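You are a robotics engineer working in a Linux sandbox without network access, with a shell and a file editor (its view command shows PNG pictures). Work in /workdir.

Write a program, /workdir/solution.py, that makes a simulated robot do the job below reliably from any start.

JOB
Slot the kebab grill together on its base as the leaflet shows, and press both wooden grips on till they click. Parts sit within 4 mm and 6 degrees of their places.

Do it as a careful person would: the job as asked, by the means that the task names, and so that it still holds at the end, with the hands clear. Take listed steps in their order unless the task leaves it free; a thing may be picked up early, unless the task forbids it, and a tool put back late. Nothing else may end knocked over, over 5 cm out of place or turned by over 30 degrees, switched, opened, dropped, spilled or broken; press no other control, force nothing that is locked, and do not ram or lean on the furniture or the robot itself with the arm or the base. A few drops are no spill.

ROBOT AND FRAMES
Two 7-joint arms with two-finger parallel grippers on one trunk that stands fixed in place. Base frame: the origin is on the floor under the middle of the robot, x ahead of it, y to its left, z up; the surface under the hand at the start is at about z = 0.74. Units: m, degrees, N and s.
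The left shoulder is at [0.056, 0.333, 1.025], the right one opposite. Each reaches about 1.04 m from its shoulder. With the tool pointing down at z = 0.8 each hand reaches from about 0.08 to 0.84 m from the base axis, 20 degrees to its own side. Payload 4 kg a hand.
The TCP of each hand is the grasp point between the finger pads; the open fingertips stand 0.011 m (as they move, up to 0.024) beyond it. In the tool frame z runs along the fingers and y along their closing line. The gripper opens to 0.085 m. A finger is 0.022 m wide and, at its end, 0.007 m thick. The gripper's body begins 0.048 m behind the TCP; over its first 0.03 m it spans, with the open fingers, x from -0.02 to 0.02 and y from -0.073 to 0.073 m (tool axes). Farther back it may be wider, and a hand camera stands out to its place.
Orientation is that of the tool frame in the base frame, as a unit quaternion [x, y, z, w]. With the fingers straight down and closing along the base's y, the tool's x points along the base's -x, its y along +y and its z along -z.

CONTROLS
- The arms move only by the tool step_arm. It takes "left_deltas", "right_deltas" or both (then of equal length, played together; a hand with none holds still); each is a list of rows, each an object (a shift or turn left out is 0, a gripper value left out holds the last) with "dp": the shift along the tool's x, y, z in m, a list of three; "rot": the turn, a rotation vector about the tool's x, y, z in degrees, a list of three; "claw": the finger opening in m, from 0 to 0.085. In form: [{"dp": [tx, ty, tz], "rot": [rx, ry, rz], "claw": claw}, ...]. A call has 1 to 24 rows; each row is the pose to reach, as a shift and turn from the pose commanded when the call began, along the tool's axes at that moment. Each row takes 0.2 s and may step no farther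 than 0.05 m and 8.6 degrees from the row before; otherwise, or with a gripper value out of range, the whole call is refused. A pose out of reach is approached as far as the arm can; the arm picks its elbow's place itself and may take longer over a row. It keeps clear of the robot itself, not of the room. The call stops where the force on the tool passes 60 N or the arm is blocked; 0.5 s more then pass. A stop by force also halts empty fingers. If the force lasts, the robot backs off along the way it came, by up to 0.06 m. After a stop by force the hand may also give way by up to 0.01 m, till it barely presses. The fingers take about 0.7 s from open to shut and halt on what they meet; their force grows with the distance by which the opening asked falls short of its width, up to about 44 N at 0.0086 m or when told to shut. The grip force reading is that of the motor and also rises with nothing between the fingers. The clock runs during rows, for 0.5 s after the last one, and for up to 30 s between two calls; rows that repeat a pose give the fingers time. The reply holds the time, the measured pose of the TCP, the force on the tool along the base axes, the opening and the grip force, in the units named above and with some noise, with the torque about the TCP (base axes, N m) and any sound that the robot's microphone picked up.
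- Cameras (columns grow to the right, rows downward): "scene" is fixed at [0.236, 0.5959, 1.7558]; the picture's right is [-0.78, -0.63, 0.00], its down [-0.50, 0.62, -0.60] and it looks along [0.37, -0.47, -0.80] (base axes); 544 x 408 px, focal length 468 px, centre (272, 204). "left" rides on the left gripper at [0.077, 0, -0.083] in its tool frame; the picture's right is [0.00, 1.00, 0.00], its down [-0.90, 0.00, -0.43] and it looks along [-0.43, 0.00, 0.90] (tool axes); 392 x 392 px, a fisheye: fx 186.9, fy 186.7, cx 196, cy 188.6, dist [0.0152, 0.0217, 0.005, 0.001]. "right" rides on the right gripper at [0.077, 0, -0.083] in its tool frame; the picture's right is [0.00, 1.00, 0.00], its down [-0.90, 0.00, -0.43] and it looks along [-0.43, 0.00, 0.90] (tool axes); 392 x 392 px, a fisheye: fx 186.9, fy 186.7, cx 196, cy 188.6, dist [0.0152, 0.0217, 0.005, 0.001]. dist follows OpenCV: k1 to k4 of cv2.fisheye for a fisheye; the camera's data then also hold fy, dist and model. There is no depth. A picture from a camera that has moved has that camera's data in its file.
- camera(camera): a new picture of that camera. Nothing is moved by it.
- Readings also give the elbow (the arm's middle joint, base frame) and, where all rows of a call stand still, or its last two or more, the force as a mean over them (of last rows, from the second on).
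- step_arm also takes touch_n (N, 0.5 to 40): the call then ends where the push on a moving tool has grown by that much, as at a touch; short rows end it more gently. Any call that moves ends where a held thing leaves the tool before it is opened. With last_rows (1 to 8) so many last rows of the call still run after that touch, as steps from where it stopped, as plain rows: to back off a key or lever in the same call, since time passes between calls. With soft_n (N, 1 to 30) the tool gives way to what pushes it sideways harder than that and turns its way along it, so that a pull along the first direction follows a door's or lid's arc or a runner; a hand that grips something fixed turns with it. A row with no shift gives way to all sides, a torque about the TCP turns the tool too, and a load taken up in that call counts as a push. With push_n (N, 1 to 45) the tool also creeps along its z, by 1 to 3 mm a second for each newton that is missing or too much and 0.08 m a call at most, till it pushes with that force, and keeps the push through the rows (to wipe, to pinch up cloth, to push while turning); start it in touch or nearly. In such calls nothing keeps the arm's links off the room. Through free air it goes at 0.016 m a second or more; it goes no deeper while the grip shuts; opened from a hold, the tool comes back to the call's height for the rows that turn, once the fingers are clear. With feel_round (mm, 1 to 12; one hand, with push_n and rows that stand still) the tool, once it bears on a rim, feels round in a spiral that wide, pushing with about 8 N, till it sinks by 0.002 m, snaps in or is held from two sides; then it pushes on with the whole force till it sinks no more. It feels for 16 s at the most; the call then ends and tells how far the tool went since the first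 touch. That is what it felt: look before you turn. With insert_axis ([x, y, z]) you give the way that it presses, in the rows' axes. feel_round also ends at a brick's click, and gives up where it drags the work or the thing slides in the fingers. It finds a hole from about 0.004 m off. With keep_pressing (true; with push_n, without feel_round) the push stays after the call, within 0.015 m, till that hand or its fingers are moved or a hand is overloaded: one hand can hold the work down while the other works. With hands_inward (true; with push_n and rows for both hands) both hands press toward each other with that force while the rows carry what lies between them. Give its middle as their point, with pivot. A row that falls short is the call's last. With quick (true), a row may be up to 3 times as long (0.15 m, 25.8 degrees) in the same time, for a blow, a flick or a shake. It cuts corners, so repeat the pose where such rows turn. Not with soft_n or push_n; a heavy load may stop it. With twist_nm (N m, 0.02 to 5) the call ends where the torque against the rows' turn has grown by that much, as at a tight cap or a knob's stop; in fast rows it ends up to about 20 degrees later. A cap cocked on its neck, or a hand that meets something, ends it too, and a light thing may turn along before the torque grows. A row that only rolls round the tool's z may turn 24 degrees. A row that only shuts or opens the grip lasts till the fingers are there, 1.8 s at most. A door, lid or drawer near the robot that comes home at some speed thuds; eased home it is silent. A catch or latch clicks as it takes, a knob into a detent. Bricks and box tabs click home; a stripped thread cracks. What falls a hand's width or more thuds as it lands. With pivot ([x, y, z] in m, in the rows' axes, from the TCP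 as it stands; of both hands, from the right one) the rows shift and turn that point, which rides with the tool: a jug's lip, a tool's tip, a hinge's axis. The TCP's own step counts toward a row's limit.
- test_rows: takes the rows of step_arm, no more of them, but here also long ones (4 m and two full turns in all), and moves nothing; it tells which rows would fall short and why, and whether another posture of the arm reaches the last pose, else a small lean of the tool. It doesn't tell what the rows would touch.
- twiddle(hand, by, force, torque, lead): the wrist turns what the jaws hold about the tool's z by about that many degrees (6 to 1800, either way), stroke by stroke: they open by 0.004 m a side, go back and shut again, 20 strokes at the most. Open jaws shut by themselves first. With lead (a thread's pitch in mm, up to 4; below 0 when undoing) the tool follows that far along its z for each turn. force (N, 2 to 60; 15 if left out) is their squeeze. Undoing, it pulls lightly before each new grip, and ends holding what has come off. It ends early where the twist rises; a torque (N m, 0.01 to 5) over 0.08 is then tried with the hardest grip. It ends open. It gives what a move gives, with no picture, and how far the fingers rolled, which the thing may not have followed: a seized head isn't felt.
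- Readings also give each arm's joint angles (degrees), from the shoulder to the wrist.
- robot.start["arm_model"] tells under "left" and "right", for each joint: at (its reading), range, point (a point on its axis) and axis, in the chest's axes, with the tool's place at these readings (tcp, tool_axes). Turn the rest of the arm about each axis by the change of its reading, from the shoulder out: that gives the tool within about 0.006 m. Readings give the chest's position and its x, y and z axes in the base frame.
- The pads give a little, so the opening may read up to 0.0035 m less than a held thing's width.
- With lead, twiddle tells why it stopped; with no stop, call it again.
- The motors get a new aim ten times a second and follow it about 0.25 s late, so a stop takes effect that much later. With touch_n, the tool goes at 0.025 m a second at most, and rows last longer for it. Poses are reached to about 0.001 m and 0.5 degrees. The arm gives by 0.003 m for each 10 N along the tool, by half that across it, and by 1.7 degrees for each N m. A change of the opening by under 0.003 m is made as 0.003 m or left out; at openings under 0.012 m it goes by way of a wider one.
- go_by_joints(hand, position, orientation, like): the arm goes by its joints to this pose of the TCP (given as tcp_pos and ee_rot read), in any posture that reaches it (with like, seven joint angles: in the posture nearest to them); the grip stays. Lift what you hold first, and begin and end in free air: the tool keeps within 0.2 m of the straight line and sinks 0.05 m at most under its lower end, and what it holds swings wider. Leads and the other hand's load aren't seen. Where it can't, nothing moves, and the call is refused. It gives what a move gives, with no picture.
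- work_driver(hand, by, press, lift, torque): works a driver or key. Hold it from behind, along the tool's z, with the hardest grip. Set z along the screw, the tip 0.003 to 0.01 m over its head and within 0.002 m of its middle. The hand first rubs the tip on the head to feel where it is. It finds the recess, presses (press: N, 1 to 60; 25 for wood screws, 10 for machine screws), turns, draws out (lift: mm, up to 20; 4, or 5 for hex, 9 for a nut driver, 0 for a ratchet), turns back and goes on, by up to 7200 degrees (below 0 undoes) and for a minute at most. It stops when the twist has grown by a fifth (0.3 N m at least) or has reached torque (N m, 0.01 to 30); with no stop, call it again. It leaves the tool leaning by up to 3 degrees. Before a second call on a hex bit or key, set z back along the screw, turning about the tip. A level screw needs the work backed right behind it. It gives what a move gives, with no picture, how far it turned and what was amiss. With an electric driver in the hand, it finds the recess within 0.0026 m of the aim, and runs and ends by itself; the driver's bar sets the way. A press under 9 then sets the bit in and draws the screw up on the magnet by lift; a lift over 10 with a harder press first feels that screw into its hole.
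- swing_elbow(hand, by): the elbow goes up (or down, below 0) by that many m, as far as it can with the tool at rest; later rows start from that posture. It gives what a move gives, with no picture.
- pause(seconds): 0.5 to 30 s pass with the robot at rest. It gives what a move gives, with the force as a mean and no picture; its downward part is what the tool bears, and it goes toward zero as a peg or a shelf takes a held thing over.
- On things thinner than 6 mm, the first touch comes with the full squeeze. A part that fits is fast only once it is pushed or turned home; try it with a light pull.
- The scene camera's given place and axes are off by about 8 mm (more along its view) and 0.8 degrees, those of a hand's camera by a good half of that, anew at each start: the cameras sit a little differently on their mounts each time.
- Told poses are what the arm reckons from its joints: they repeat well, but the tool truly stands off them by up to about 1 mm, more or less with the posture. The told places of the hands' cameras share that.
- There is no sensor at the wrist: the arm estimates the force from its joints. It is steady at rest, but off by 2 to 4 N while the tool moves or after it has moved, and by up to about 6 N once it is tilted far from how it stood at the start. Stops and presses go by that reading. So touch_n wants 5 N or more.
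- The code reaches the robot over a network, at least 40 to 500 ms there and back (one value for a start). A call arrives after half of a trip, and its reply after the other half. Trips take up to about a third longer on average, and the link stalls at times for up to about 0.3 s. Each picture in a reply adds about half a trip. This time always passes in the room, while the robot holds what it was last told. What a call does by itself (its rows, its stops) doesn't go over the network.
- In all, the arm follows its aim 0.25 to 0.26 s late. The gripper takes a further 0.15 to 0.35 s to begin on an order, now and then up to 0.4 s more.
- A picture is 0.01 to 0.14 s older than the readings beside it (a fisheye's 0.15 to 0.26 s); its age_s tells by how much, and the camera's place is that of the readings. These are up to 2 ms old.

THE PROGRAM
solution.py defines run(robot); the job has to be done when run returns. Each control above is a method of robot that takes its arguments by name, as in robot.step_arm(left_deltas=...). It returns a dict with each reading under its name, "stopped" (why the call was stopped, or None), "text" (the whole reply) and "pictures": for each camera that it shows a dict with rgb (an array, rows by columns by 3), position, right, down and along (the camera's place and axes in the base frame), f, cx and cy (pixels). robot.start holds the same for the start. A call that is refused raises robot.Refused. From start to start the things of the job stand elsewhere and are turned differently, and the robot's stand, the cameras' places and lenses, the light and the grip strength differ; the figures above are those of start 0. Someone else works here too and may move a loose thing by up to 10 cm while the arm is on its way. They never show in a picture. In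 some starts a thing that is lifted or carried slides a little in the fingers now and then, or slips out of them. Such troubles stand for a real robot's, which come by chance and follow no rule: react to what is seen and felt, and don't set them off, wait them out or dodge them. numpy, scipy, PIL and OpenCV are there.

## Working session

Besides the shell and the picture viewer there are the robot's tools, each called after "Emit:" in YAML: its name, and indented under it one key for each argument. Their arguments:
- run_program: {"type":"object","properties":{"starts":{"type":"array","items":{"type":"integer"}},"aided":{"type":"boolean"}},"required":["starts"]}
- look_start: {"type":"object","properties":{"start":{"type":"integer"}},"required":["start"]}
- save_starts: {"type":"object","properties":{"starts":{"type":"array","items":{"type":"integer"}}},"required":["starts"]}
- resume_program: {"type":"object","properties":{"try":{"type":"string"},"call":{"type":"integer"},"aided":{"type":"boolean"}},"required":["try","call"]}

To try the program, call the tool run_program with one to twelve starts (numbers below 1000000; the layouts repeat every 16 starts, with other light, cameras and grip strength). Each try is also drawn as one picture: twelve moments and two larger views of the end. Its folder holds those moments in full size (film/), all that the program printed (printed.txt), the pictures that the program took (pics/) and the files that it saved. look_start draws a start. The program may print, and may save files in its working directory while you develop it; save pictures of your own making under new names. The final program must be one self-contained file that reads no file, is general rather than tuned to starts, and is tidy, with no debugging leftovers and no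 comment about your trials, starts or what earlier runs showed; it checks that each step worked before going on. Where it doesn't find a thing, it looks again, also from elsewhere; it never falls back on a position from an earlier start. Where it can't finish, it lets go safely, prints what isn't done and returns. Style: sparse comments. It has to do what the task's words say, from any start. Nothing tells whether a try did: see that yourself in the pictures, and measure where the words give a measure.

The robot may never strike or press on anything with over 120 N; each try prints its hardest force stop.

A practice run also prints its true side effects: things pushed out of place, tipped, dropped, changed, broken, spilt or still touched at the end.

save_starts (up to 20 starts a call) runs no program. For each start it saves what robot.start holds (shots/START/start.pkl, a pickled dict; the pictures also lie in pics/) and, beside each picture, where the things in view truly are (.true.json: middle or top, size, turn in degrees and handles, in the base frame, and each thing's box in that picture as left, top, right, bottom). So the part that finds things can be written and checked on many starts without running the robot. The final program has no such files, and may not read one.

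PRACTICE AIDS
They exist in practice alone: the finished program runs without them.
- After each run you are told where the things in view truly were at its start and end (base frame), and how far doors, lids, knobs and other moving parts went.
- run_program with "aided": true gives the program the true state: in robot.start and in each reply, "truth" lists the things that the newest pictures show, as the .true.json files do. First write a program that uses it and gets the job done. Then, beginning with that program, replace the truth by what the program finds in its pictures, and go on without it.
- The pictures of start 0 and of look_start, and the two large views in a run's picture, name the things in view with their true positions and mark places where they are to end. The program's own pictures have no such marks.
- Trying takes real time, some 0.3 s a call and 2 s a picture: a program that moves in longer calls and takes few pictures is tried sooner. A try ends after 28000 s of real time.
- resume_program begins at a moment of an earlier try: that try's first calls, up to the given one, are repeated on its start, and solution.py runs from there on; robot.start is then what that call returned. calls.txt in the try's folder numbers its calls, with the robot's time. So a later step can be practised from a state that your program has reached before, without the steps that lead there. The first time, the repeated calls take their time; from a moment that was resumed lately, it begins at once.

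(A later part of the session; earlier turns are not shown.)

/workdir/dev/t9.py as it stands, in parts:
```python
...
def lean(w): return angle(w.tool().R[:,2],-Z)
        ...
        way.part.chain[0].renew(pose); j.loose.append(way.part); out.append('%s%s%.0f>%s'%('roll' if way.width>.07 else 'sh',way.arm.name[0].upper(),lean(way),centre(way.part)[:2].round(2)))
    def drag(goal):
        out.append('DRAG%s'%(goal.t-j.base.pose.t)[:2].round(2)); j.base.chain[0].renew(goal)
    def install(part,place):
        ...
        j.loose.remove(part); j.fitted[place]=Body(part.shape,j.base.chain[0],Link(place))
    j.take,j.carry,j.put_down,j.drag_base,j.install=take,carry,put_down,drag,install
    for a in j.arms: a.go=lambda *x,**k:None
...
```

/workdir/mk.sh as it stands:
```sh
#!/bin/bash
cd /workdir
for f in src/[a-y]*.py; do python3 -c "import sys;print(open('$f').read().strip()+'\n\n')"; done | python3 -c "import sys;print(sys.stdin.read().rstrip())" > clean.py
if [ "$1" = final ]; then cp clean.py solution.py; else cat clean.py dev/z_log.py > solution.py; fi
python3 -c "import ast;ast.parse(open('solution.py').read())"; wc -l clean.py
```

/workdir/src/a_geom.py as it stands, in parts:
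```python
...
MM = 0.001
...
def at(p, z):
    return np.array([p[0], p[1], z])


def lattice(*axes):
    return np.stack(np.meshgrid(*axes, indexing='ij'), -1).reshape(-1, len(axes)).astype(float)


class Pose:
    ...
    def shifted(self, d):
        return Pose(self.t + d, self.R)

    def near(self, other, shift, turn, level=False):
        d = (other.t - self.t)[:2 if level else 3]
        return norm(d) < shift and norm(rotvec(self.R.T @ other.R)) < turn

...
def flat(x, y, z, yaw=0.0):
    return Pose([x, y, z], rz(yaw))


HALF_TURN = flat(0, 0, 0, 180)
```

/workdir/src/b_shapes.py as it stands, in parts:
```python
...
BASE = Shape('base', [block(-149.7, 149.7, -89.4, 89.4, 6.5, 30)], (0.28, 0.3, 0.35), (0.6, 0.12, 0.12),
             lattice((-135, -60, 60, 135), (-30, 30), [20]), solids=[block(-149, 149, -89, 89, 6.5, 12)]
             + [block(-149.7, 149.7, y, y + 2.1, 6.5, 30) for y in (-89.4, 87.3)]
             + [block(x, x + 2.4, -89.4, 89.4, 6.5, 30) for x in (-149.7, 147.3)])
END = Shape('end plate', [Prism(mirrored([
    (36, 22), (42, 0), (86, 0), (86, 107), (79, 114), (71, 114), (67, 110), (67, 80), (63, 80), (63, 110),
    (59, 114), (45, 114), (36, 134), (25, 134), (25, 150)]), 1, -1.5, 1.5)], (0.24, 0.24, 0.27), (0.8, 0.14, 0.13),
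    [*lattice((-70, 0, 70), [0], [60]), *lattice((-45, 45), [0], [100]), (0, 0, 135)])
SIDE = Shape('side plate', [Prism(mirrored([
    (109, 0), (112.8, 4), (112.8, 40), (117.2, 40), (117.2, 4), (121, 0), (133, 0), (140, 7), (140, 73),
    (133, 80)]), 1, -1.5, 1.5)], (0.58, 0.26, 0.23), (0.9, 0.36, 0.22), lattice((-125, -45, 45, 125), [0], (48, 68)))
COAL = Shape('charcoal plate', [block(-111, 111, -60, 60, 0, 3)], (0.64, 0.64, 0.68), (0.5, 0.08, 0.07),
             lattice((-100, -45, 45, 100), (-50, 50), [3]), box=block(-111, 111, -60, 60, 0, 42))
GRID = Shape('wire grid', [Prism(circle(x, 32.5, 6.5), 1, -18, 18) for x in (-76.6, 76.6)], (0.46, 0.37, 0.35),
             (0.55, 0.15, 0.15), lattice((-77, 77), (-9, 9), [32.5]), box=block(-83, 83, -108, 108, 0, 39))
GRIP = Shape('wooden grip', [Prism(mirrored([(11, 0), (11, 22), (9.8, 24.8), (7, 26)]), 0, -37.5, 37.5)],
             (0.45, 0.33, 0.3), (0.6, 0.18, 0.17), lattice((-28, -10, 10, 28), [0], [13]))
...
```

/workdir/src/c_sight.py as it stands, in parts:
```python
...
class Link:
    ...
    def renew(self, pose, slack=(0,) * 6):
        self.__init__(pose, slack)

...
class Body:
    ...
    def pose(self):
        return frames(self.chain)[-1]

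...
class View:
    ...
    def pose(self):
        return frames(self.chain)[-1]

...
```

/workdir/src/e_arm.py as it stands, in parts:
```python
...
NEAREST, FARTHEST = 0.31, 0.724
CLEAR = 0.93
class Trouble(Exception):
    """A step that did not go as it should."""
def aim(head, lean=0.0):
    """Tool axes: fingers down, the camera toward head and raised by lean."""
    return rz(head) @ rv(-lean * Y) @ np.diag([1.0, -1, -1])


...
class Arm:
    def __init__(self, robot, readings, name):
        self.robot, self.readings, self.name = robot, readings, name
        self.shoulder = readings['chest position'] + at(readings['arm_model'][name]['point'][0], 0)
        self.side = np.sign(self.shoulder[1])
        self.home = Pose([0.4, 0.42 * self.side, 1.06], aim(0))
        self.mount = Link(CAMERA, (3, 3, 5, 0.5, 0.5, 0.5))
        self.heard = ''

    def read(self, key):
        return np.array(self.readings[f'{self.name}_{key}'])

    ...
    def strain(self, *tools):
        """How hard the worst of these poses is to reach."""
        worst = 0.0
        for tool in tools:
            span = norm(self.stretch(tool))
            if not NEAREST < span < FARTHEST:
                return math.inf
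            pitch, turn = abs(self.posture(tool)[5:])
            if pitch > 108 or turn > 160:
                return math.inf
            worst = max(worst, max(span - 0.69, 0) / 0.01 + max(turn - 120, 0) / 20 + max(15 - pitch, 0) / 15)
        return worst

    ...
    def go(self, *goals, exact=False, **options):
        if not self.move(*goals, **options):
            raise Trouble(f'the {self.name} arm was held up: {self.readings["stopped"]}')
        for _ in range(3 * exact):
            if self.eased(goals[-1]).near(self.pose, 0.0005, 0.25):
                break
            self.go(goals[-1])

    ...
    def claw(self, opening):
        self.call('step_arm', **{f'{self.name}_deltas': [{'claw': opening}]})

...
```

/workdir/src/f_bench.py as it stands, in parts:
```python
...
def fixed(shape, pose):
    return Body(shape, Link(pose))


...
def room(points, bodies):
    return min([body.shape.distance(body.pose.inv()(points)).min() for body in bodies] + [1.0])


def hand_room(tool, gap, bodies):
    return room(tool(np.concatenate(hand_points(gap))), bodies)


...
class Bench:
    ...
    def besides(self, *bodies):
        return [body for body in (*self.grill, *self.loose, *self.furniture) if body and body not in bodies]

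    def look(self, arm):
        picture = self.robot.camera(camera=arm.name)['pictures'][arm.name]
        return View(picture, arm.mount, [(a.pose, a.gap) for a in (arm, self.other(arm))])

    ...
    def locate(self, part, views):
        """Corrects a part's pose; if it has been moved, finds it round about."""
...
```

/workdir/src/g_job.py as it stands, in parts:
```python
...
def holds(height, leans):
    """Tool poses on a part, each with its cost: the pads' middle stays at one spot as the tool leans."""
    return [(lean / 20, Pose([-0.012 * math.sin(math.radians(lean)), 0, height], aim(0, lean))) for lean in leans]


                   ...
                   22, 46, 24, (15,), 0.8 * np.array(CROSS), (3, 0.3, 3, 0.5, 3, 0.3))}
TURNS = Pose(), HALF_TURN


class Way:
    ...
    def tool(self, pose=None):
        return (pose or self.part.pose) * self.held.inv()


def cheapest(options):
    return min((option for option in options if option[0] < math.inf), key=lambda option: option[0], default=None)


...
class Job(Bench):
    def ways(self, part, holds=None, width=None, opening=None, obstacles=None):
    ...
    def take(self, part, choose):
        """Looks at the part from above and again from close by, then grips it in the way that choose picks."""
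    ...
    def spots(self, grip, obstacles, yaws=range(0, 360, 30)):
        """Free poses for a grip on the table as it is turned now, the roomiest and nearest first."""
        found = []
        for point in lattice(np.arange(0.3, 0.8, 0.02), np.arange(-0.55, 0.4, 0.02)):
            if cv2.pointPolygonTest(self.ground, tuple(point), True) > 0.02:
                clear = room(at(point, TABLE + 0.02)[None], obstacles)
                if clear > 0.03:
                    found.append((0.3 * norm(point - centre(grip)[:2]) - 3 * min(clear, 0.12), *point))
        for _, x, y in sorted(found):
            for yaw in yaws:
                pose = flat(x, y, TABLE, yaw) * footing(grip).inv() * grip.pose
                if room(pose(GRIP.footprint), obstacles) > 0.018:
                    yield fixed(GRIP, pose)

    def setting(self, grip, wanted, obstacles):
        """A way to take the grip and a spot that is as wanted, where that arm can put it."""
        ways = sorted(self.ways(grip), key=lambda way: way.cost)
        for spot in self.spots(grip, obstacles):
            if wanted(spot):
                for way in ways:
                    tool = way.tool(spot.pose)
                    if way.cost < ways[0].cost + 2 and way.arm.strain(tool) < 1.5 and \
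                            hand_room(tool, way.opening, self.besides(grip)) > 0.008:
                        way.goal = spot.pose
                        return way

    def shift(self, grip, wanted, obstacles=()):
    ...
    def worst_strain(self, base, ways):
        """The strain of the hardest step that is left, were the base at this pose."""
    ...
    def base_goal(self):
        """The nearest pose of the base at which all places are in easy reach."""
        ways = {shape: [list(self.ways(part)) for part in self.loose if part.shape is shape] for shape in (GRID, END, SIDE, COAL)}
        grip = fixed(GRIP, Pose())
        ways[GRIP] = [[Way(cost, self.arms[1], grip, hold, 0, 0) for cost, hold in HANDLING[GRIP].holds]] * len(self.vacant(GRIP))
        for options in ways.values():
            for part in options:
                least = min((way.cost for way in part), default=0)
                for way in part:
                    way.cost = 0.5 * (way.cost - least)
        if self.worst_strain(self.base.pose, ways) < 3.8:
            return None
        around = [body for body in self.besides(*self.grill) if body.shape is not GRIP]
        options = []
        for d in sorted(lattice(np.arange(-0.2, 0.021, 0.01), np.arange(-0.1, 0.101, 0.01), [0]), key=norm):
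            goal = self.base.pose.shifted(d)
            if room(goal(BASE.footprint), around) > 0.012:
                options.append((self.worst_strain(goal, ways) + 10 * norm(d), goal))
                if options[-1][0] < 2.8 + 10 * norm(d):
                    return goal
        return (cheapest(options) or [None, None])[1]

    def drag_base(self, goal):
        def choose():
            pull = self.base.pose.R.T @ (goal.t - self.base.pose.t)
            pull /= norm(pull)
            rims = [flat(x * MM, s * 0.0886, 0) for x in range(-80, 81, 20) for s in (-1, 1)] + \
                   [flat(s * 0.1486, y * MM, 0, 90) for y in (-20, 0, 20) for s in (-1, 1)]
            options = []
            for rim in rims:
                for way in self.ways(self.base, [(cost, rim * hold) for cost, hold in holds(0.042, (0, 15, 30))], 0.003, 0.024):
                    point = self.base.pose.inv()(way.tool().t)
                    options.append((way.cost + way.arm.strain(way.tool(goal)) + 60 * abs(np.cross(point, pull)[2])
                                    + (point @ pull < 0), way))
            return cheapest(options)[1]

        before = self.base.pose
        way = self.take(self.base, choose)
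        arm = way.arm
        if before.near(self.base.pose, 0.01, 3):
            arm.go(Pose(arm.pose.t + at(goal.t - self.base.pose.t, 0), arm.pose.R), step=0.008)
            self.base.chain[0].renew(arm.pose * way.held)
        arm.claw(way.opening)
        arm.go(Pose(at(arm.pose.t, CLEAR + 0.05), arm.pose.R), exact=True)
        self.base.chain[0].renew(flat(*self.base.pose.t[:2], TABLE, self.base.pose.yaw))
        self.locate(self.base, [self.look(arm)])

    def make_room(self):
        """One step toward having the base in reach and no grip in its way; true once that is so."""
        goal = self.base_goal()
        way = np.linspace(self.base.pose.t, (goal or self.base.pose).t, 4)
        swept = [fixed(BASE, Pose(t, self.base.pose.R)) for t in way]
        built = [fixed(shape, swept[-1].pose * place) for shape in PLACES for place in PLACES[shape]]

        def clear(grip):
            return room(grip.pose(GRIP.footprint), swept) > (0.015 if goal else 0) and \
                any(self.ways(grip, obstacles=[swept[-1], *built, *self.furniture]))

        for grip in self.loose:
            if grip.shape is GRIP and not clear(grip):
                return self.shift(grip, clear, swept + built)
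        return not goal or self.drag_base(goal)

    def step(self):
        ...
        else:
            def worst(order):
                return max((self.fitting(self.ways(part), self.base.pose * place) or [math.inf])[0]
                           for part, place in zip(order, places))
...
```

```bash
cd /workdir; python3 - <<'E'
p='/workdir/src/g_job.py'; s=open(p).read()
s=s.replace("ways = {shape: [list(self.ways(part)) for part in self.loose if part.shape is shape] for shape in (GRID, END, SIDE, COAL)}",
"ways = {shape: [list(self.ways(part, obstacles=[])) for part in self.loose if part.shape is shape]\n                for shape in (GRID, END, SIDE, COAL)}")
s=s.replace("ways) < 3.8:","ways) < 2.8:").replace("< 2.8 + 10 * norm(d)","< 2.2 + 10 * norm(d)")
open(p,'w').write(s)
p='/workdir/src/e_arm.py'; s=open(p).read()
s=s.replace("Pose([0.4, 0.42 * self.side, 1.06], aim(0))","Pose([0.3, 0.56 * self.side, 1.08], aim(30 * self.side))")
s=s.replace('''            if not NEAREST < span < FARTHEST:
''','''            across = -self.side * tool.t[1]
            if not NEAREST < span < FARTHEST or across > 0.3:
''')
s=s.replace('''            worst = max(worst, max(span - 0.69, 0) / 0.01 + max(turn - 120, 0) / 20 + max(15 - pitch, 0) / 15)
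''','''            excess = np.array([span - 0.69, turn - 120, 15 - pitch, across - 0.1]) / [0.01, 20, 15, 0.1]
            worst = max(worst, excess.clip(0).sum())
''')
open(p,'w').write(s)
E
./mk.sh; cd dev; export OMP_NUM_THREADS=1; (timeout 500 python3 t9.py "range(8)" > /tmp/a.txt 2>&1 &) ; timeout 500 python3 t9.py "range(8,16)"; sleep 45; cat /tmp/a.txt
```

```text
1285 clean.py
 8 endL0(0.3;29) endL0(0.0;9) sidL0(0.3;16) sidL0(0.3;16) chaR10(0.7;19) wirR0(1.4;15) shL0>[ 0.44 -0.09] rollL65>[ 0.44 -0.09] wooL10(0.5;20) shR10>[ 0.6  -0.13] rollR65>[ 0.6  -0.13] wooR0(0.4;4) 1s
 9 DRAG[-0.01 -0.01] endL0(0.0;11) endL0(0.0;11) sidL0(0.3;24) sidL0(0.3;34) chaR10(0.6;12) wirR0(1.3;21) shL0>[ 0.42 -0.13] rollL65>[ 0.42 -0.13] wooL0(0.3;11) shL0>[ 0.4  -0.13] rollL65>[ 0.4  -0.13] wooR0(0.0;27) 2s
10 endL0(0.0;13) endL0(0.0;13) sidL0(0.3;12) sidL0(0.3;15) chaR0(0.0;13) wirR0(0.0;15) shR30>[ 0.6  -0.25] rollR65>[ 0.6  -0.25] wooR0(0.0;15) shL0>[0.72 0.09] shR20>[ 0.62 -0.25] rollR65>[ 0.62 -0.25] wooR10(0.9;12) 4s
11 endL20(1.0;13) endL0(0.0;17) sidL28(2.7;10) sidL0(0.3;11) chaR20(1.4;8) wirR0(2.1;8) shL0>[ 0.46 -0.19] rollR65>[ 0.46 -0.19] wooR0(0.0;11) shL0>[ 0.44 -0.01] rollL65>[ 0.44 -0.01] wooL0(0.0;17) 1s
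12 DRAG[-0.03 -0.02] endL10(0.5;15) endL0(0.0;7) sidL0(0.3;31) sidL7(0.8;28) chaR0(0.0;17) wirR0(0.0;31) shR0>[ 0.6  -0.25] rollR65>[ 0.6  -0.25] wooL20(2.5;18) shR0>[ 0.6  -0.25] rollR65>[ 0.6  -0.25] wooR0(0.0;21) 4s
13 shR10>[ 0.64 -0.13] DRAG[-0.1 -0. ] endL0(2.4;17) endL40(3.1;20) sidL7(0.8;8) sidL0(0.3;11) chaR10(0.5;14) wirR0(1.7;17) shR0>[ 0.48 -0.19] rollR65>[ 0.48 -0.19] wooR0(0.0;11) shR0>[ 0.6  -0.17] rollR65>[ 0.6  -0.17] wooR40(3.2;14) 5s
14 endL0(0.0;19) endL10(0.5;16) sidL0(0.3;9) sidL7(1.2;7) chaR10(0.5;10) wirR0(0.7;8) shL0>[ 0.4  -0.03] rollR65>[ 0.4  -0.03] wooL0(0.0;19) shL0>[0.38 0.11] rollR65>[0.38 0.11] wooR0(0.1;9) 1s
15 shL10>[0.76 0.19] DRAG[-0.06 -0.  ] endL0(0.0;9) endL40(3.0;15) sidL0(0.3;16) sidL0(0.3;16) chaR0(0.3;22) wirR0(0.0;13) shR0>[ 0.46 -0.19] rollR65>[ 0.46 -0.19] wooR0(0.0;13) shL10>[ 0.48 -0.19] rollR65>[ 0.48 -0.19] wooR40(2.0;19) 4s
 0 shL10>[ 0.62 -0.15] shL0>[ 0.5  -0.15] DRAG[-0.11 -0.  ] endL40(3.5;20) endL0(2.3;14) sidL0(0.3;11) sidL7(0.8;8) chaR0(0.0;17) wirR0(3.2;17) shR0>[ 0.56 -0.29] rollR65>[ 0.56 -0.29] wooR30(3.4;13) shR0>[ 0.62 -0.21] rollR65>[ 0.62 -0.21] wooR0(0.0;11) 7s
 1 endL0(0.0;14) endL0(0.0;14) sidL0(0.3;14) sidL0(0.3;11) chaR0(0.0;14) wirR0(0.0;14) shR0>[ 0.34 -0.11] rollL65>[ 0.34 -0.11] wooL0(0.1;14) shR0>[ 0.34 -0.07] rollL65>[ 0.34 -0.07] wooL0(0.0;14) 1s
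```

```bash
sleep 120; tail -n +3 /tmp/a.txt; ps aux | grep t9 | head -3
```

```text
 2 shR40>[0.76 0.15] shR0>[ 0.52 -0.03] endL10(2.8;15) endL30(2.1;14) sidL0(0.7;17) sidR28(3.9;17) chaR10(0.5;9) wirR0(1.0;20) shR30>[ 0.56 -0.31] rollR65>[ 0.56 -0.31] wooR20(1.0;16) shL10>[0.78 0.17] shL10>[0.78 0.17] shL10>[0.78 0.17] shL10>[0.78 0.17] shL10>[0.78 0.17] shL10>[0.78 0.17] shL10>[0.78 0.17] shL10>[0.78 0.17] shL10>[0.78 0.17] shL10>[0.78 0.17] shL10>[0.78 0.17] shL10>[0.78 0.17] shL10>[0.78 0.17] shL10>[0.78 0.17] 83s
 3 shR0>[ 0.48 -0.07] DRAG[-0.07 -0.  ] endL0(2.4;14) endL20(1.8;10) sidL0(0.3;14) sidL35(3.2;13) chaR10(0.5;15) wirR0(1.5;6) shR20>[ 0.56 -0.29] rollR65>[ 0.56 -0.29] wooR20(1.0;10) shR10>[ 0.56 -0.29] rollR65>[ 0.56 -0.29] wooR0(0.0;14) 4s
 4 endL0(0.0;14) endL0(0.0;14) sidL0(0.3;11) sidL0(0.3;11) chaR0(0.0;17) wirR0(0.0;11) shR0>[ 0.5  -0.25] rollR65>[ 0.5  -0.25] wooR10(0.5;12) shL0>[ 0.46 -0.21] rollR65>[ 0.46 -0.21] wooR0(0.0;11) 1s
 5 endL0(0.0;9) endL0(0.0;9) sidL0(0.3;29) sidL0(0.3;19) chaR0(0.4;9) wirR0(0.0;19) shL20>[ 0.38 -0.15] rollL65>[ 0.38 -0.15] wooR0(0.0;19) shR0>[0.38 0.15] rollR65>[0.38 0.15] wooL0(0.0;9) 1s
 6 shL0>[0.5  0.19] DRAG[-0.04 -0.  ] endL0(0.0;14) endL20(2.9;10) sidL0(0.3;11) sidL14(1.6;12) chaL10(1.2;12) wirR0(8.8;2) shR30>[ 0.52 -0.15] rollR65>[ 0.52 -0.15] wooL0(0.5;14) shL0>[ 0.52 -0.15] rollR65>[ 0.52 -0.15] wooR10(0.5;11) 1s
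 7 endR20(2.4;23) endL0(0.0;11) sidR0(1.7;8) sidL0(0.4;17) chaR0(0.0;11) wirR0(0.0;27) shL0>[ 0.36 -0.25] shR0>[ 0.46 -0.41] rollR65>[ 0.46 -0.41] wooR0(0.0;27) shL0>[ 0.38 -0.09] rollL65>[ 0.38 -0.09] wooR0(0.0;27) 5s
agent     3073  0.0  0.0   4320  2596 ?        S    12:57   0:00 grep t9
```

```bash
cd /workdir; python3 - <<'E'
p='/workdir/src/g_job.py'; s=open(p).read()
a=s.index("        if self.worst_strain(self.base.pose, ways) < 2.8:"); b=s.index("    def make_room")
s=s[:a]+'''        around = [body for body in self.besides(*self.grill) if body.shape is not GRIP]
        return self.nearer(self.base, lambda pose: self.worst_strain(pose, ways), around)

    def nearer(self, part, strain, around):
        """If the strain is too much where the part lies, the nearest free pose at which it is not."""
        options = [(strain(part.pose) - 0.7, None)]
        for d in sorted(lattice(np.arange(-0.2, 0.021, 0.01), np.arange(-0.1, 0.101, 0.01), [0]), key=norm):
            if options[-1][0] < 2.2 + 10 * norm(d):
                break
            goal = part.pose.shifted(d)
            if norm(d) > 0.015 and room(goal(part.shape.footprint), around) > 0.012:
                options.append((strain(goal) + 10 * norm(d), goal))
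        return (cheapest(options) or [None, None])[1]

    def drag(self, part, goal):
        """Slides the base or the grid over the table, pinching it where the pull passes near its middle."""
        spots, width, opening = DRAG_HOLDS[part.shape]

        def choose():
            pull = (goal.t - before.t) / norm(goal.t - before.t)
            options = []
            for spot in spots:
                lever = part.pose.R @ spot.t
                for way in self.ways(part, [(cost, spot * hold) for cost, hold in holds(0, (0, 15, 30, 45))], width, opening):
                    options.append((way.cost + way.arm.strain(way.tool(goal)) + 60 * abs(np.cross(lever, pull)[2])
                                    + (lever @ pull < 0), way))
            if not cheapest(options):
                raise Trouble(f'the {part.shape.name} is out of reach')
            return cheapest(options)[1]

        before = part.pose
        way = self.take(part, choose)
        arm = way.arm
        if before.near(part.pose, 0.01, 3):
            arm.go(arm.pose.shifted(at(goal.t - before.t, 0)), step=0.008)
            part.chain[0].renew(part.pose.shifted(at(goal.t - before.t, 0)))
        arm.claw(way.opening)
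        arm.go(Pose(at(arm.pose.t, CLEAR + 0.05), arm.pose.R), exact=True)
        self.locate(part, [self.look(arm)])

'''+s[b:]
s=s.replace("return not goal or self.drag_base(goal)","return not goal or self.drag(self.base, goal)")
s=s.replace('''TURNS = Pose(), HALF_TURN
''','''DRAG_HOLDS = {BASE: ([flat(x * MM, y * MM, 0.042) for x in range(-80, 81, 20) for y in (-88.4, 88.4)] +
                     [flat(x * MM, y * MM, 0.042, 90) for x in (-148.5, 148.5) for y in (-20, 0, 20)], 0.003, 0.024),
              GRID: ([flat(x * MM, 0, 0.04, 90) for x in (-76.6, 76.6)], 0.013, 0.035)}
TURNS = Pose(), HALF_TURN
''')
s=s.replace('''            way = self.setting(grip, wanted, around) or \\
                self.setting(grip, lambda spot: len({w.arm for w in self.ways(spot, obstacles=around)}) == 2, around)
''','''            way = self.setting(grip, wanted, around) or self.setting(
                grip, lambda spot: len({w.arm for w in self.ways(spot, obstacles=around) if w.cost < 1.5}) == 2, around)
''')
s=s.replace('''                any(self.ways(grip, obstacles=[swept[-1], *built, *self.furniture]))
''','''                any(way.cost < 2.5 for way in self.ways(grip, obstacles=[swept[-1], *built, *self.furniture]))
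''')
s=s.replace('''        for spot in self.spots(grip, obstacles):
            if wanted(spot):
                for way in ways:
                    tool = way.tool(spot.pose)
                    if way.cost < ways[0].cost + 2 and way.arm.strain(tool) < 1.5 and \\
                            hand_room(tool, way.opening, self.besides(grip)) > 0.008:
                        way.goal = spot.pose
                        return way
''','''        for spot in self.spots(grip, obstacles) if ways else ():
            able = [way for way in ways[:6] if way.arm.strain(way.tool(spot.pose)) < 1.5]
            if able and wanted(spot):
                for way in able:
                    if hand_room(way.tool(spot.pose), way.opening, self.besides(grip)) > 0.008:
                        way.goal = spot.pose
                        return way
''')
s=s.replace("np.arange(0.3, 0.8, 0.02), np.arange(-0.55, 0.4, 0.02)","np.arange(0.3, 0.72, 0.025), np.arange(-0.5, 0.35, 0.025)")
s=s.replace('''        else:
            def worst(order):''','''        else:
            goal = shape is GRID and self.nearer(parts[0], lambda pose: min(
                [way.cost for way in self.ways(fixed(GRID, pose), obstacles=[])] + [math.inf]), self.besides(parts[0]))
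            if goal:
                return self.drag(parts[0], goal)

            def worst(order):''')
open(p,'w').write(s)
p='/workdir/dev/t9.py'; s=open(p).read()
s=s.replace('''    def drag(goal):
        out.append('DRAG%s'%(goal.t-j.base.pose.t)[:2].round(2)); j.base.chain[0].renew(goal)''','''    def drag(part,goal):
        class Stop(Exception): pass
        def tk(part,choose): w=choose(); out.append('DRAG%s%s%s%.0f'%(part.shape.name[:2],(goal.t-part.pose.t)[:2].round(2),w.arm.name[0].upper(),lean(w))); raise Stop
        j.take=tk
        try: Job.drag(j,part,goal)
        except Stop: j.take=take
        part.chain[0].renew(goal)''').replace("j.drag_base","j.drag")
open(p,'w').write(s)
p='/workdir/dev/z_log.py'; s=open(p).read()
s=s.replace("drag_base","drag")
open(p,'w').write(s)
E
./mk.sh; cd dev; export OMP_NUM_THREADS=1; (timeout 200 python3 t9.py "[0,3,6,7,9]" > /tmp/a.txt 2>&1 &) ; timeout 200 python3 t9.py "[2,10,12,13,15]"; sleep 5; cat /tmp/a.txt
```

```text
1295 clean.py
 2 shR30>[0.52 0.03] shR0>[ 0.52 -0.07] endL10(2.8;15) endL30(2.1;14) sidL0(0.7;17) sidR28(3.9;17) chaR10(0.5;9) wirR0(1.0;20) shR30>[ 0.58 -0.32] rollR65>[ 0.58 -0.32] wooR20(1.0;16) shR30>[ 0.58 -0.32] rollR65>[ 0.58 -0.32] wooR0(0.0;20) 1s
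10 endL0(0.0;13) endL0(0.0;13) sidL0(0.3;12) sidL0(0.3;15) chaR0(0.0;13) wirR0(0.0;15) shR30>[ 0.6  -0.25] rollR65>[ 0.6  -0.25] wooR0(0.0;15) shL0>[0.7  0.05] shR10>[ 0.65 -0.25] rollR65>[ 0.65 -0.25] wooR10(0.9;12) 3s
12 DRAGba[-0.03 -0.02]L0 endL10(0.5;15) endL0(0.0;7) sidL0(0.3;31) sidL7(0.8;28) chaR0(0.0;17) wirR0(0.0;31) shR0>[ 0.55 -0.3 ] rollR65>[ 0.55 -0.3 ] wooR20(3.9;19) shR0>[ 0.6  -0.25] rollR65>[ 0.6  -0.25] wooR0(0.0;21) 3s
13 shR20>[ 0.63 -0.12] DRAGba[-0.1 -0. ]R0 endL0(2.4;17) endL40(3.1;20) sidL7(0.8;8) sidL0(0.3;11) chaR10(0.5;14) wirR0(1.7;17) shR0>[ 0.5  -0.22] rollR65>[ 0.5  -0.22] wooR0(0.0;11) shR0>[ 0.6 -0.2] rollR65>[ 0.6 -0.2] wooR50(2.5;14) 4s
15 shL0>[ 0.53 -0.1 ] DRAGba[-0.06 -0.  ]L0 endL0(0.0;9) endL40(3.0;15) sidL0(0.3;16) sidL0(0.3;16) chaR0(0.3;22) wirR0(0.0;13) shR0>[ 0.58 -0.25] shR0>[ 0.53 -0.4 ] rollR65>[ 0.53 -0.4 ] wooR0(0.0;13) rollR65>[ 0.58 -0.25] wooR40(2.0;19) 3s
 0 shL0>[0.7  0.18] shL0>[ 0.5  -0.15] DRAGba[-0.11 -0.  ]L0 endL40(3.5;20) endL0(2.3;14) sidL0(0.3;11) sidL7(0.8;8) chaR0(0.0;17) DRAGwi[-0.02 -0.  ]R0 wirR0(1.5;17) shR0>[ 0.5  -0.22] rollR65>[ 0.5  -0.22] wooR40(2.0;14) shL10>[ 0.58 -0.2 ] shR0>[ 0.55 -0.22] rollR65>[ 0.55 -0.22] wooR0(0.0;11) 7s
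 3 shR0>[ 0.5  -0.07] DRAGba[-0.07 -0.  ]L0 endL0(2.4;14) endL20(1.8;10) sidL0(0.3;14) sidL35(3.2;13) chaR10(0.5;15) wirR0(1.5;6) shR0>[ 0.55 -0.3 ] rollR65>[ 0.55 -0.3 ] wooR20(1.0;10) shR10>[ 0.55 -0.3 ] rollR65>[ 0.55 -0.3 ] wooR0(0.0;14) 3s
 6 shL0>[0.5  0.18] DRAGba[-0.03 -0.01]L0 endL0(0.0;14) endL20(2.9;10) sidL0(0.3;9) sidL28(2.0;13) chaL10(1.2;12) DRAGwi[-0.04 -0.03]R0 wirR0(6.3;2) shR0>[ 0.53 -0.17] rollR65>[ 0.53 -0.17] wooL0(0.8;14) shL0>[ 0.52 -0.17] rollR65>[ 0.52 -0.17] wooR10(0.5;11) 1s
 7 endR20(2.4;23) endL0(0.0;11) sidR0(1.7;8) sidL0(0.4;17) chaR0(0.0;11) wirR0(0.0;27) shL0>[ 0.38 -0.25] shR0>[ 0.48 -0.42] shL0>[ 0.38 -0.1 ] rollL65>[ 0.38 -0.1 ] wooR0(0.0;27) rollR65>[ 0.48 -0.42] wooR0(0.0;27) 3s
 9 DRAGba[ 0.   -0.02]L0 endL0(0.0;11) endL0(0.0;11) sidL0(0.3;24) sidL0(0.4;34) chaR10(0.5;12) wirR0(1.3;21) shL0>[ 0.4  -0.12] rollL65>[ 0.4  -0.12] wooL0(0.2;11) shL0>[ 0.4  -0.12] rollL65>[ 0.4  -0.12] wooR0(0.0;27) 1s
```

Emit:
run_program:
  starts: [1]
  aided: true

```text
start 1: the program ran to its end; ended at 344 s after 216 calls; force stops 0; side effects: mangal end0 is still touched; picture: runs/015_start1/film.png
truly, at the start (base frame, m): grill base middle [0.555, 0.038, 0.758], turned -90.0 degrees; grill end plate middle [0.532, 0.39, 0.827], turned 0.0 degrees; grill end plate middle [0.596, 0.39, 0.827], turned 0.0 degrees; grill side plate middle [0.404, 0.39, 0.792], turned -90.0 degrees; grill side plate middle [0.468, 0.39, 0.792], turned -90.0 degrees; charcoal plate middle [0.397, -0.285, 0.761], turned -105.0 degrees; wire grid middle [0.606, -0.283, 0.759], turned -100.0 degrees; wooden grip middle [0.403, 0.025, 0.751], turned -98.0 degrees; wooden grip middle [0.329, -0.006, 0.751], turned -4.0 degrees
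truly, at the end (base frame, m): grill base middle [0.555, 0.038, 0.758], turned -90.0 degrees; grill end plate middle [0.553, 0.154, 0.86], turned -90.0 degrees; grill end plate middle [0.556, -0.074, 0.827], turned -90.0 degrees; grill side plate middle [0.404, 0.39, 0.792], turned -90.0 degrees; grill side plate middle [0.468, 0.39, 0.792], turned -90.0 degrees; charcoal plate middle [0.397, -0.285, 0.761], turned -105.0 degrees; wire grid middle [0.606, -0.283, 0.759], turned -100.0 degrees; wooden grip middle [0.403, 0.025, 0.751], turned -98.0 degrees; wooden grip middle [0.329, -0.006, 0.751], turned -4.0 degrees; leaflet middle [0.849, -0.081, 0.873], turned -85.0 degrees
<run_path>.Trouble: the end plate does not go in
```

```bash
cd /workdir; cat runs/015_start1/log.txt | cut -c1-220 | head -150
```

```text
  18.3  >survey
  95.9   find base ('base[0.556 0.039 0.758] y90', np.float64(1.0), 'err [0.9 0.8 0.2] t0/0')
  95.9   find charcoal plate ('char[ 0.398 -0.283  0.761] y75', np.float64(0.99), 'err [ 0.9  1.5 -0. ] t0/0')
  95.9   find side plate ('side[0.468 0.391 0.792] y90', np.float64(0.82), 'err [-0.   1.4  0. ] t0/1')
  95.9   find side plate ('side[0.403 0.39  0.792] y90', np.float64(0.8), 'err [-0.8  0.4  0. ] t0/1')
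  95.9   find end plate ('end [0.597 0.391 0.827] y90', np.float64(0.7), 'err [0.8 1.4 0. ] t0/0')
  95.9   find end plate ('end [0.532 0.392 0.827] y90', np.float64(0.63), 'err [-0.   2.1 -0. ] t0/0')
  95.9   find wooden grip ('wood[0.404 0.024 0.751] y-8', np.float64(0.89), 'err [ 0.6 -0.9  0. ] t90/90')
  95.9   find wooden grip ('wood[ 0.33  -0.006  0.751] y86', np.float64(0.87), 'err [1.  0.1 0. ] t90/90')
  95.9   find wire grid ('wire[ 0.606 -0.283  0.759] y170', np.float64(0.93), 'err [0.5 0.1 0.5] t0/0')
  95.9     base[0.556 0.039 0.757] y90 1.00 err [ 1.4  0.6 -0.8] t0/0
  95.9     char[ 0.398 -0.284  0.761] y75 0.99 err [0.5 0.6 0.3] t0/0
  95.9     side[0.467 0.393 0.792] y90 0.79 err [-0.5  3.1 -0. ] t0/1
  95.9     side[0.404 0.392 0.792] y90 0.80 err [-0.1  1.5  0.3] t0/1
  95.9     end [0.597 0.391 0.827] y90 0.72 err [0.8 1.5 0.3] t0/0
  95.9     end [0.532 0.392 0.827] y90 0.62 err [0.4 1.8 0. ] t0/0
  95.9     wood[0.404 0.025 0.751] y-8 0.86 err [ 0.8 -0.1  0.1] t90/90
  95.9     wood[ 0.33  -0.006  0.751] y86 0.88 err [1.2 0.1 0.1] t90/90
  95.9     wire[ 0.607 -0.283  0.759] y170 0.92 err [ 0.8 -0.1  0.3] t0/0
  95.9  >install end [0.597 0.391 0.827] y90 P[-0.115  0.     0.012] y90
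 134.3    track [8] end [0.597 0.39  0.827] y90 end  0.88/87 err [ 1.2 -0.1  0.3] t0/0
 134.3    find end plate ('end [0.597 0.39  0.827] y90', np.float64(0.89), 'err [ 1.3 -0.1  0.1] t0/0')
 140.4    track [9] end [0.596 0.39  0.827] y90 end  0.82/81 err [0.3 0.3 0.3] t0/0
 140.4    track [8, 9] end [0.597 0.39  0.827] y90 end  0.88/166 err [0.7 0.1 0.3] t0/0
 151.1   <take left end  lean0 c0.0 gap 0.003 force 22.1 span 0.567 [-15.  41. -16.  80.  12.  62. -93.]
 163.2   <vantage P[ 0.516 -0.236  0.97 ] y-0 cpu 0
 170.1    track [10, 11] base[0.555 0.039 0.757] y90 base 0.86/245 err [-0.4  0.6 -0.8] t0/0 play
 170.1   gauge #10 off [ -1.3  -0.7 -39.4] [-0.06 -0.44  0.09] slid [-1.6  0.6  0.8] [0.3 0.1 0.1] end  0.87/117 base 0.89/241 err [-1.1  0.1  0.3] t0/0
 186.0   steps True 171.4:-4.0 169.1:-4.3 167.4:-2.9 165.9:-2.8 163.6:-2.6 160.8:-2.7 159.7:-2.1 158.2:-3.5 152.3:-1.2 147.9:-3.1 146.0:-0.6 seat 144.5 F [-0.6  0.2 -0.6]
 190.1   track [12, 13] base[0.556 0.039 0.758] y90 base 0.88/246 end  0.55/143 err [ 1.2  0.7 -0.2] t0/0 play [-0.4  0.2  0.1  2.  -0.  -0. ]
 194.3  >install end [0.532 0.392 0.827] y90 P[0.115 0.    0.012] y90
 201.9    track [14] end [0.533 0.39  0.827] y90 end  0.84/84 err [1.  0.3 0. ] t0/0
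 201.9    find end plate ('end [0.533 0.39  0.827] y90', np.float64(0.85), 'err [1.1 0.2 0. ] t0/1')
 206.8    track [15] end [0.533 0.39  0.827] y90 end  0.73/79 err [0.7 0.3 0.1] t0/1
 206.8    track [14, 15] end [0.533 0.39  0.827] y90 end  0.81/161 err [ 0.8  0.3 -0.1] t0/0
 220.9   <take left end  lean0 c0.0 gap 0.003 force 22.9 span 0.506 [-15.  33. -13.  94.   9.  54. -91.]
 234.3   <vantage P[ 0.516 -0.006  0.97 ] y-0 cpu 0
 241.0    track [16, 17] base[0.555 0.039 0.758] y90 base 0.91/264 end  0.66/180 err [-0.3  0.7 -0.4] t0/1 play [-1.5 -0.1  0.2  0.6 -0.   0.1]
 241.0   gauge #16 off [ -1.8  -1.2 -41.6] [-0.9  -1.21  0.27] slid [-0.2  0.8  2.7] [ 0.4  0.7 -0. ] end  0.87/154 base 0.93/254 end  0.69/185 err [-0.1  1.   3. ] t0/1
 246.3    track [18, 19] base[0.555 0.039 0.757] y90 base 0.90/259 end  0.68/178 err [-0.1  0.7 -0.6] t0/1 play [-1.5 -0.1  0.2  0.5 -0.1  0.2]
 246.3   gauge #18 off [ -1.2  -0.6 -38.4] [-0.3   0.14 -0.12] slid [-0.2  1.3  2.9] [ 0.6  0.6 -0. ] end  0.78/157 base 0.93/252 end  0.69/184 err [0.3 0.6 2.5] t1/1
 263.2   steps False 167.9:-2.8 166.3:-2.7 164.3:-1.5 162.6:-2.7 159.8:-2.3 158.5:-0.9 156.2:-1.9 154.8:-1.5 149.4:-2.4 146.8:3.3 146.0:5.1 seat 141.3 F [2.2 0.9 5.1]
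 268.9    track [20, 21] base[0.555 0.038 0.757] y90 base 0.90/259 end  0.68/179 err [ 0.3  0.3 -0.7] t0/1 play [-1.6  0.   0.2  0.6 -0.1  0.1]
 268.9   gauge #20 off [ -3.7   0.7 -36.6] [0.03 1.15 0.37] slid [2.7 1.1 2.7] [ 0.6 -0.8 -0.1] end  0.80/154 base 0.93/254 end  0.70/185 err [ 0.1 -0.3  2.7] t2/2
 274.3    track [22, 23] base[0.555 0.039 0.757] y90 base 0.91/266 end  0.69/178 err [-0.3  0.6 -0.8] t0/1 play [-1.7 -0.   0.2  0.5 -0.1  0.2]
 274.3   gauge #22 off [ -1.6   0.3 -38.6] [ 0.14 -0.23 -0.44] slid [2.2 1.1 2.5] [ 0.6 -0.6 -0. ] end  0.85/153 base 0.96/255 end  0.70/179 err [-0.3 -0.5  2.4] t1/1
 290.0   steps False 168.9:-3.4 166.6:-2.0 165.0:-2.6 162.7:-1.7 160.4:-2.6 158.7:-1.7 156.9:-1.3 155.0:-2.9 149.4:-2.2 147.2:1.1 146.2:6.2 seat 141.7 F [ 2.5 -0.5  6.2]
 293.4    track [24, 25] base[0.555 0.039 0.757] y90 base 0.88/261 end  0.67/180 err [-0.1  0.7 -0.9] t0/1 play [-2.   0.   0.2  0.5 -0.1  0.2]
 293.4   gauge #24 off [ -3.8   0.7 -38.1] [0.1  1.03 0.02] slid [4.1 0.6 2.5] [ 0.3 -1.5  0. ] end  0.85/157 base 0.90/253 end  0.71/179 err [0.5 0.3 2. ] t2/2
 298.8    track [26, 27] base[0.555 0.038 0.757] y90 base 0.92/267 end  0.68/176 err [-0.2  0.5 -0.8] t0/1 play [-2.   0.   0.2  0.5 -0.1  0.2]
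 298.8   gauge #26 off [ -1.   -1.2 -37.5] [-0.38  0.23 -0.1 ] slid [4.1 1.1 2.4] [ 0.6 -1.5  0.1] end  0.88/149 base 0.94/258 end  0.70/180 err [0.4 0.9 2.5] t2/1
 316.7   steps False 168.7:-3.9 166.6:-3.4 165.1:-3.4 163.1:-3.0 160.7:-2.5 159.0:-2.6 157.1:-1.2 154.7:-1.9 150.0:-2.9 147.5:4.1 146.5:5.4 seat 142.0 F [4.1 1.5 5.4]
 322.3    track [28, 29] base[0.555 0.039 0.757] y90 base 0.88/265 end  0.68/176 err [-0.1  0.6 -0.8] t0/1 play [-1.6 -0.1  0.2  0.4 -0.1  0.1]
 322.3   gauge #28 off [ -4.6  -0.2 -38.1] [-0.21  1.22  0.18] slid [7.1 0.9 2.6] [ 0.5 -3.   0. ] end  0.88/148 base 0.92/255 end  0.71/180 err [-0.1  0.3  1.9] t2/3
 324.2    track [30, 31] base[0.555 0.038 0.757] y90 base 0.92/269 end  0.68/177 err [-0.2  0.4 -0.9] t0/1 play [-2.1  0.1  0.2  0.4 -0.1  0.2]
 324.2   gauge #30 off [ -1.    0.6 -37.8] [ 0.04  0.04 -0.02] slid [7.3 0.8 2.6] [ 0.5 -3.1 -0. ] end  0.81/155 base 0.96/258 end  0.70/180 err [-0.2 -0.2  2.5] t1/2
 338.9   steps False 168.8:-2.1 166.4:-1.6 165.1:-2.2 162.6:-2.2 161.1:-2.5 158.5:-2.6 156.8:-2.1 154.8:-2.0 149.3:-2.1 147.0:1.9 146.2:5.6 seat 141.6 F [3.7 1.2 5.6]
 342.4   TROUBLE in install the end plate does not go in
 342.4  Traceback (most recent call last):
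  File "solution.py", line 1387, in run
    try: _run(robot)
         ~~~~^^^^^^^
  File "solution.py", line 1292, in run
    if job.step():
       ~~~~~~~~^^
  File "solution.py", line 1283, in step
    self.install(part, places[0])
    ~~~~~~~~~~~~^^^^^^^^^^^^^^^^^
  File "solution.py", line 1324, in g
    try: r = f(self, *a, **k)
             ~^^^^^^^^^^^^^^^
  File "solution.py", line 1062, in install
    raise Trouble(f'the {shape.name} does not go in')
<run_path>.Trouble: the end plate does not go in

 342.4  [('grill base', [0.555, 0.038, 0.758], -90.0, 0), ('grill end plate', [0.553, 0.154, 0.86], -90.0, 2), ('grill end plate', [0.556, -0.074, 0.827], -90.0, 2), ('grill side plate', [0.404, 0.39, 0.792], -90.0, 0), 
```

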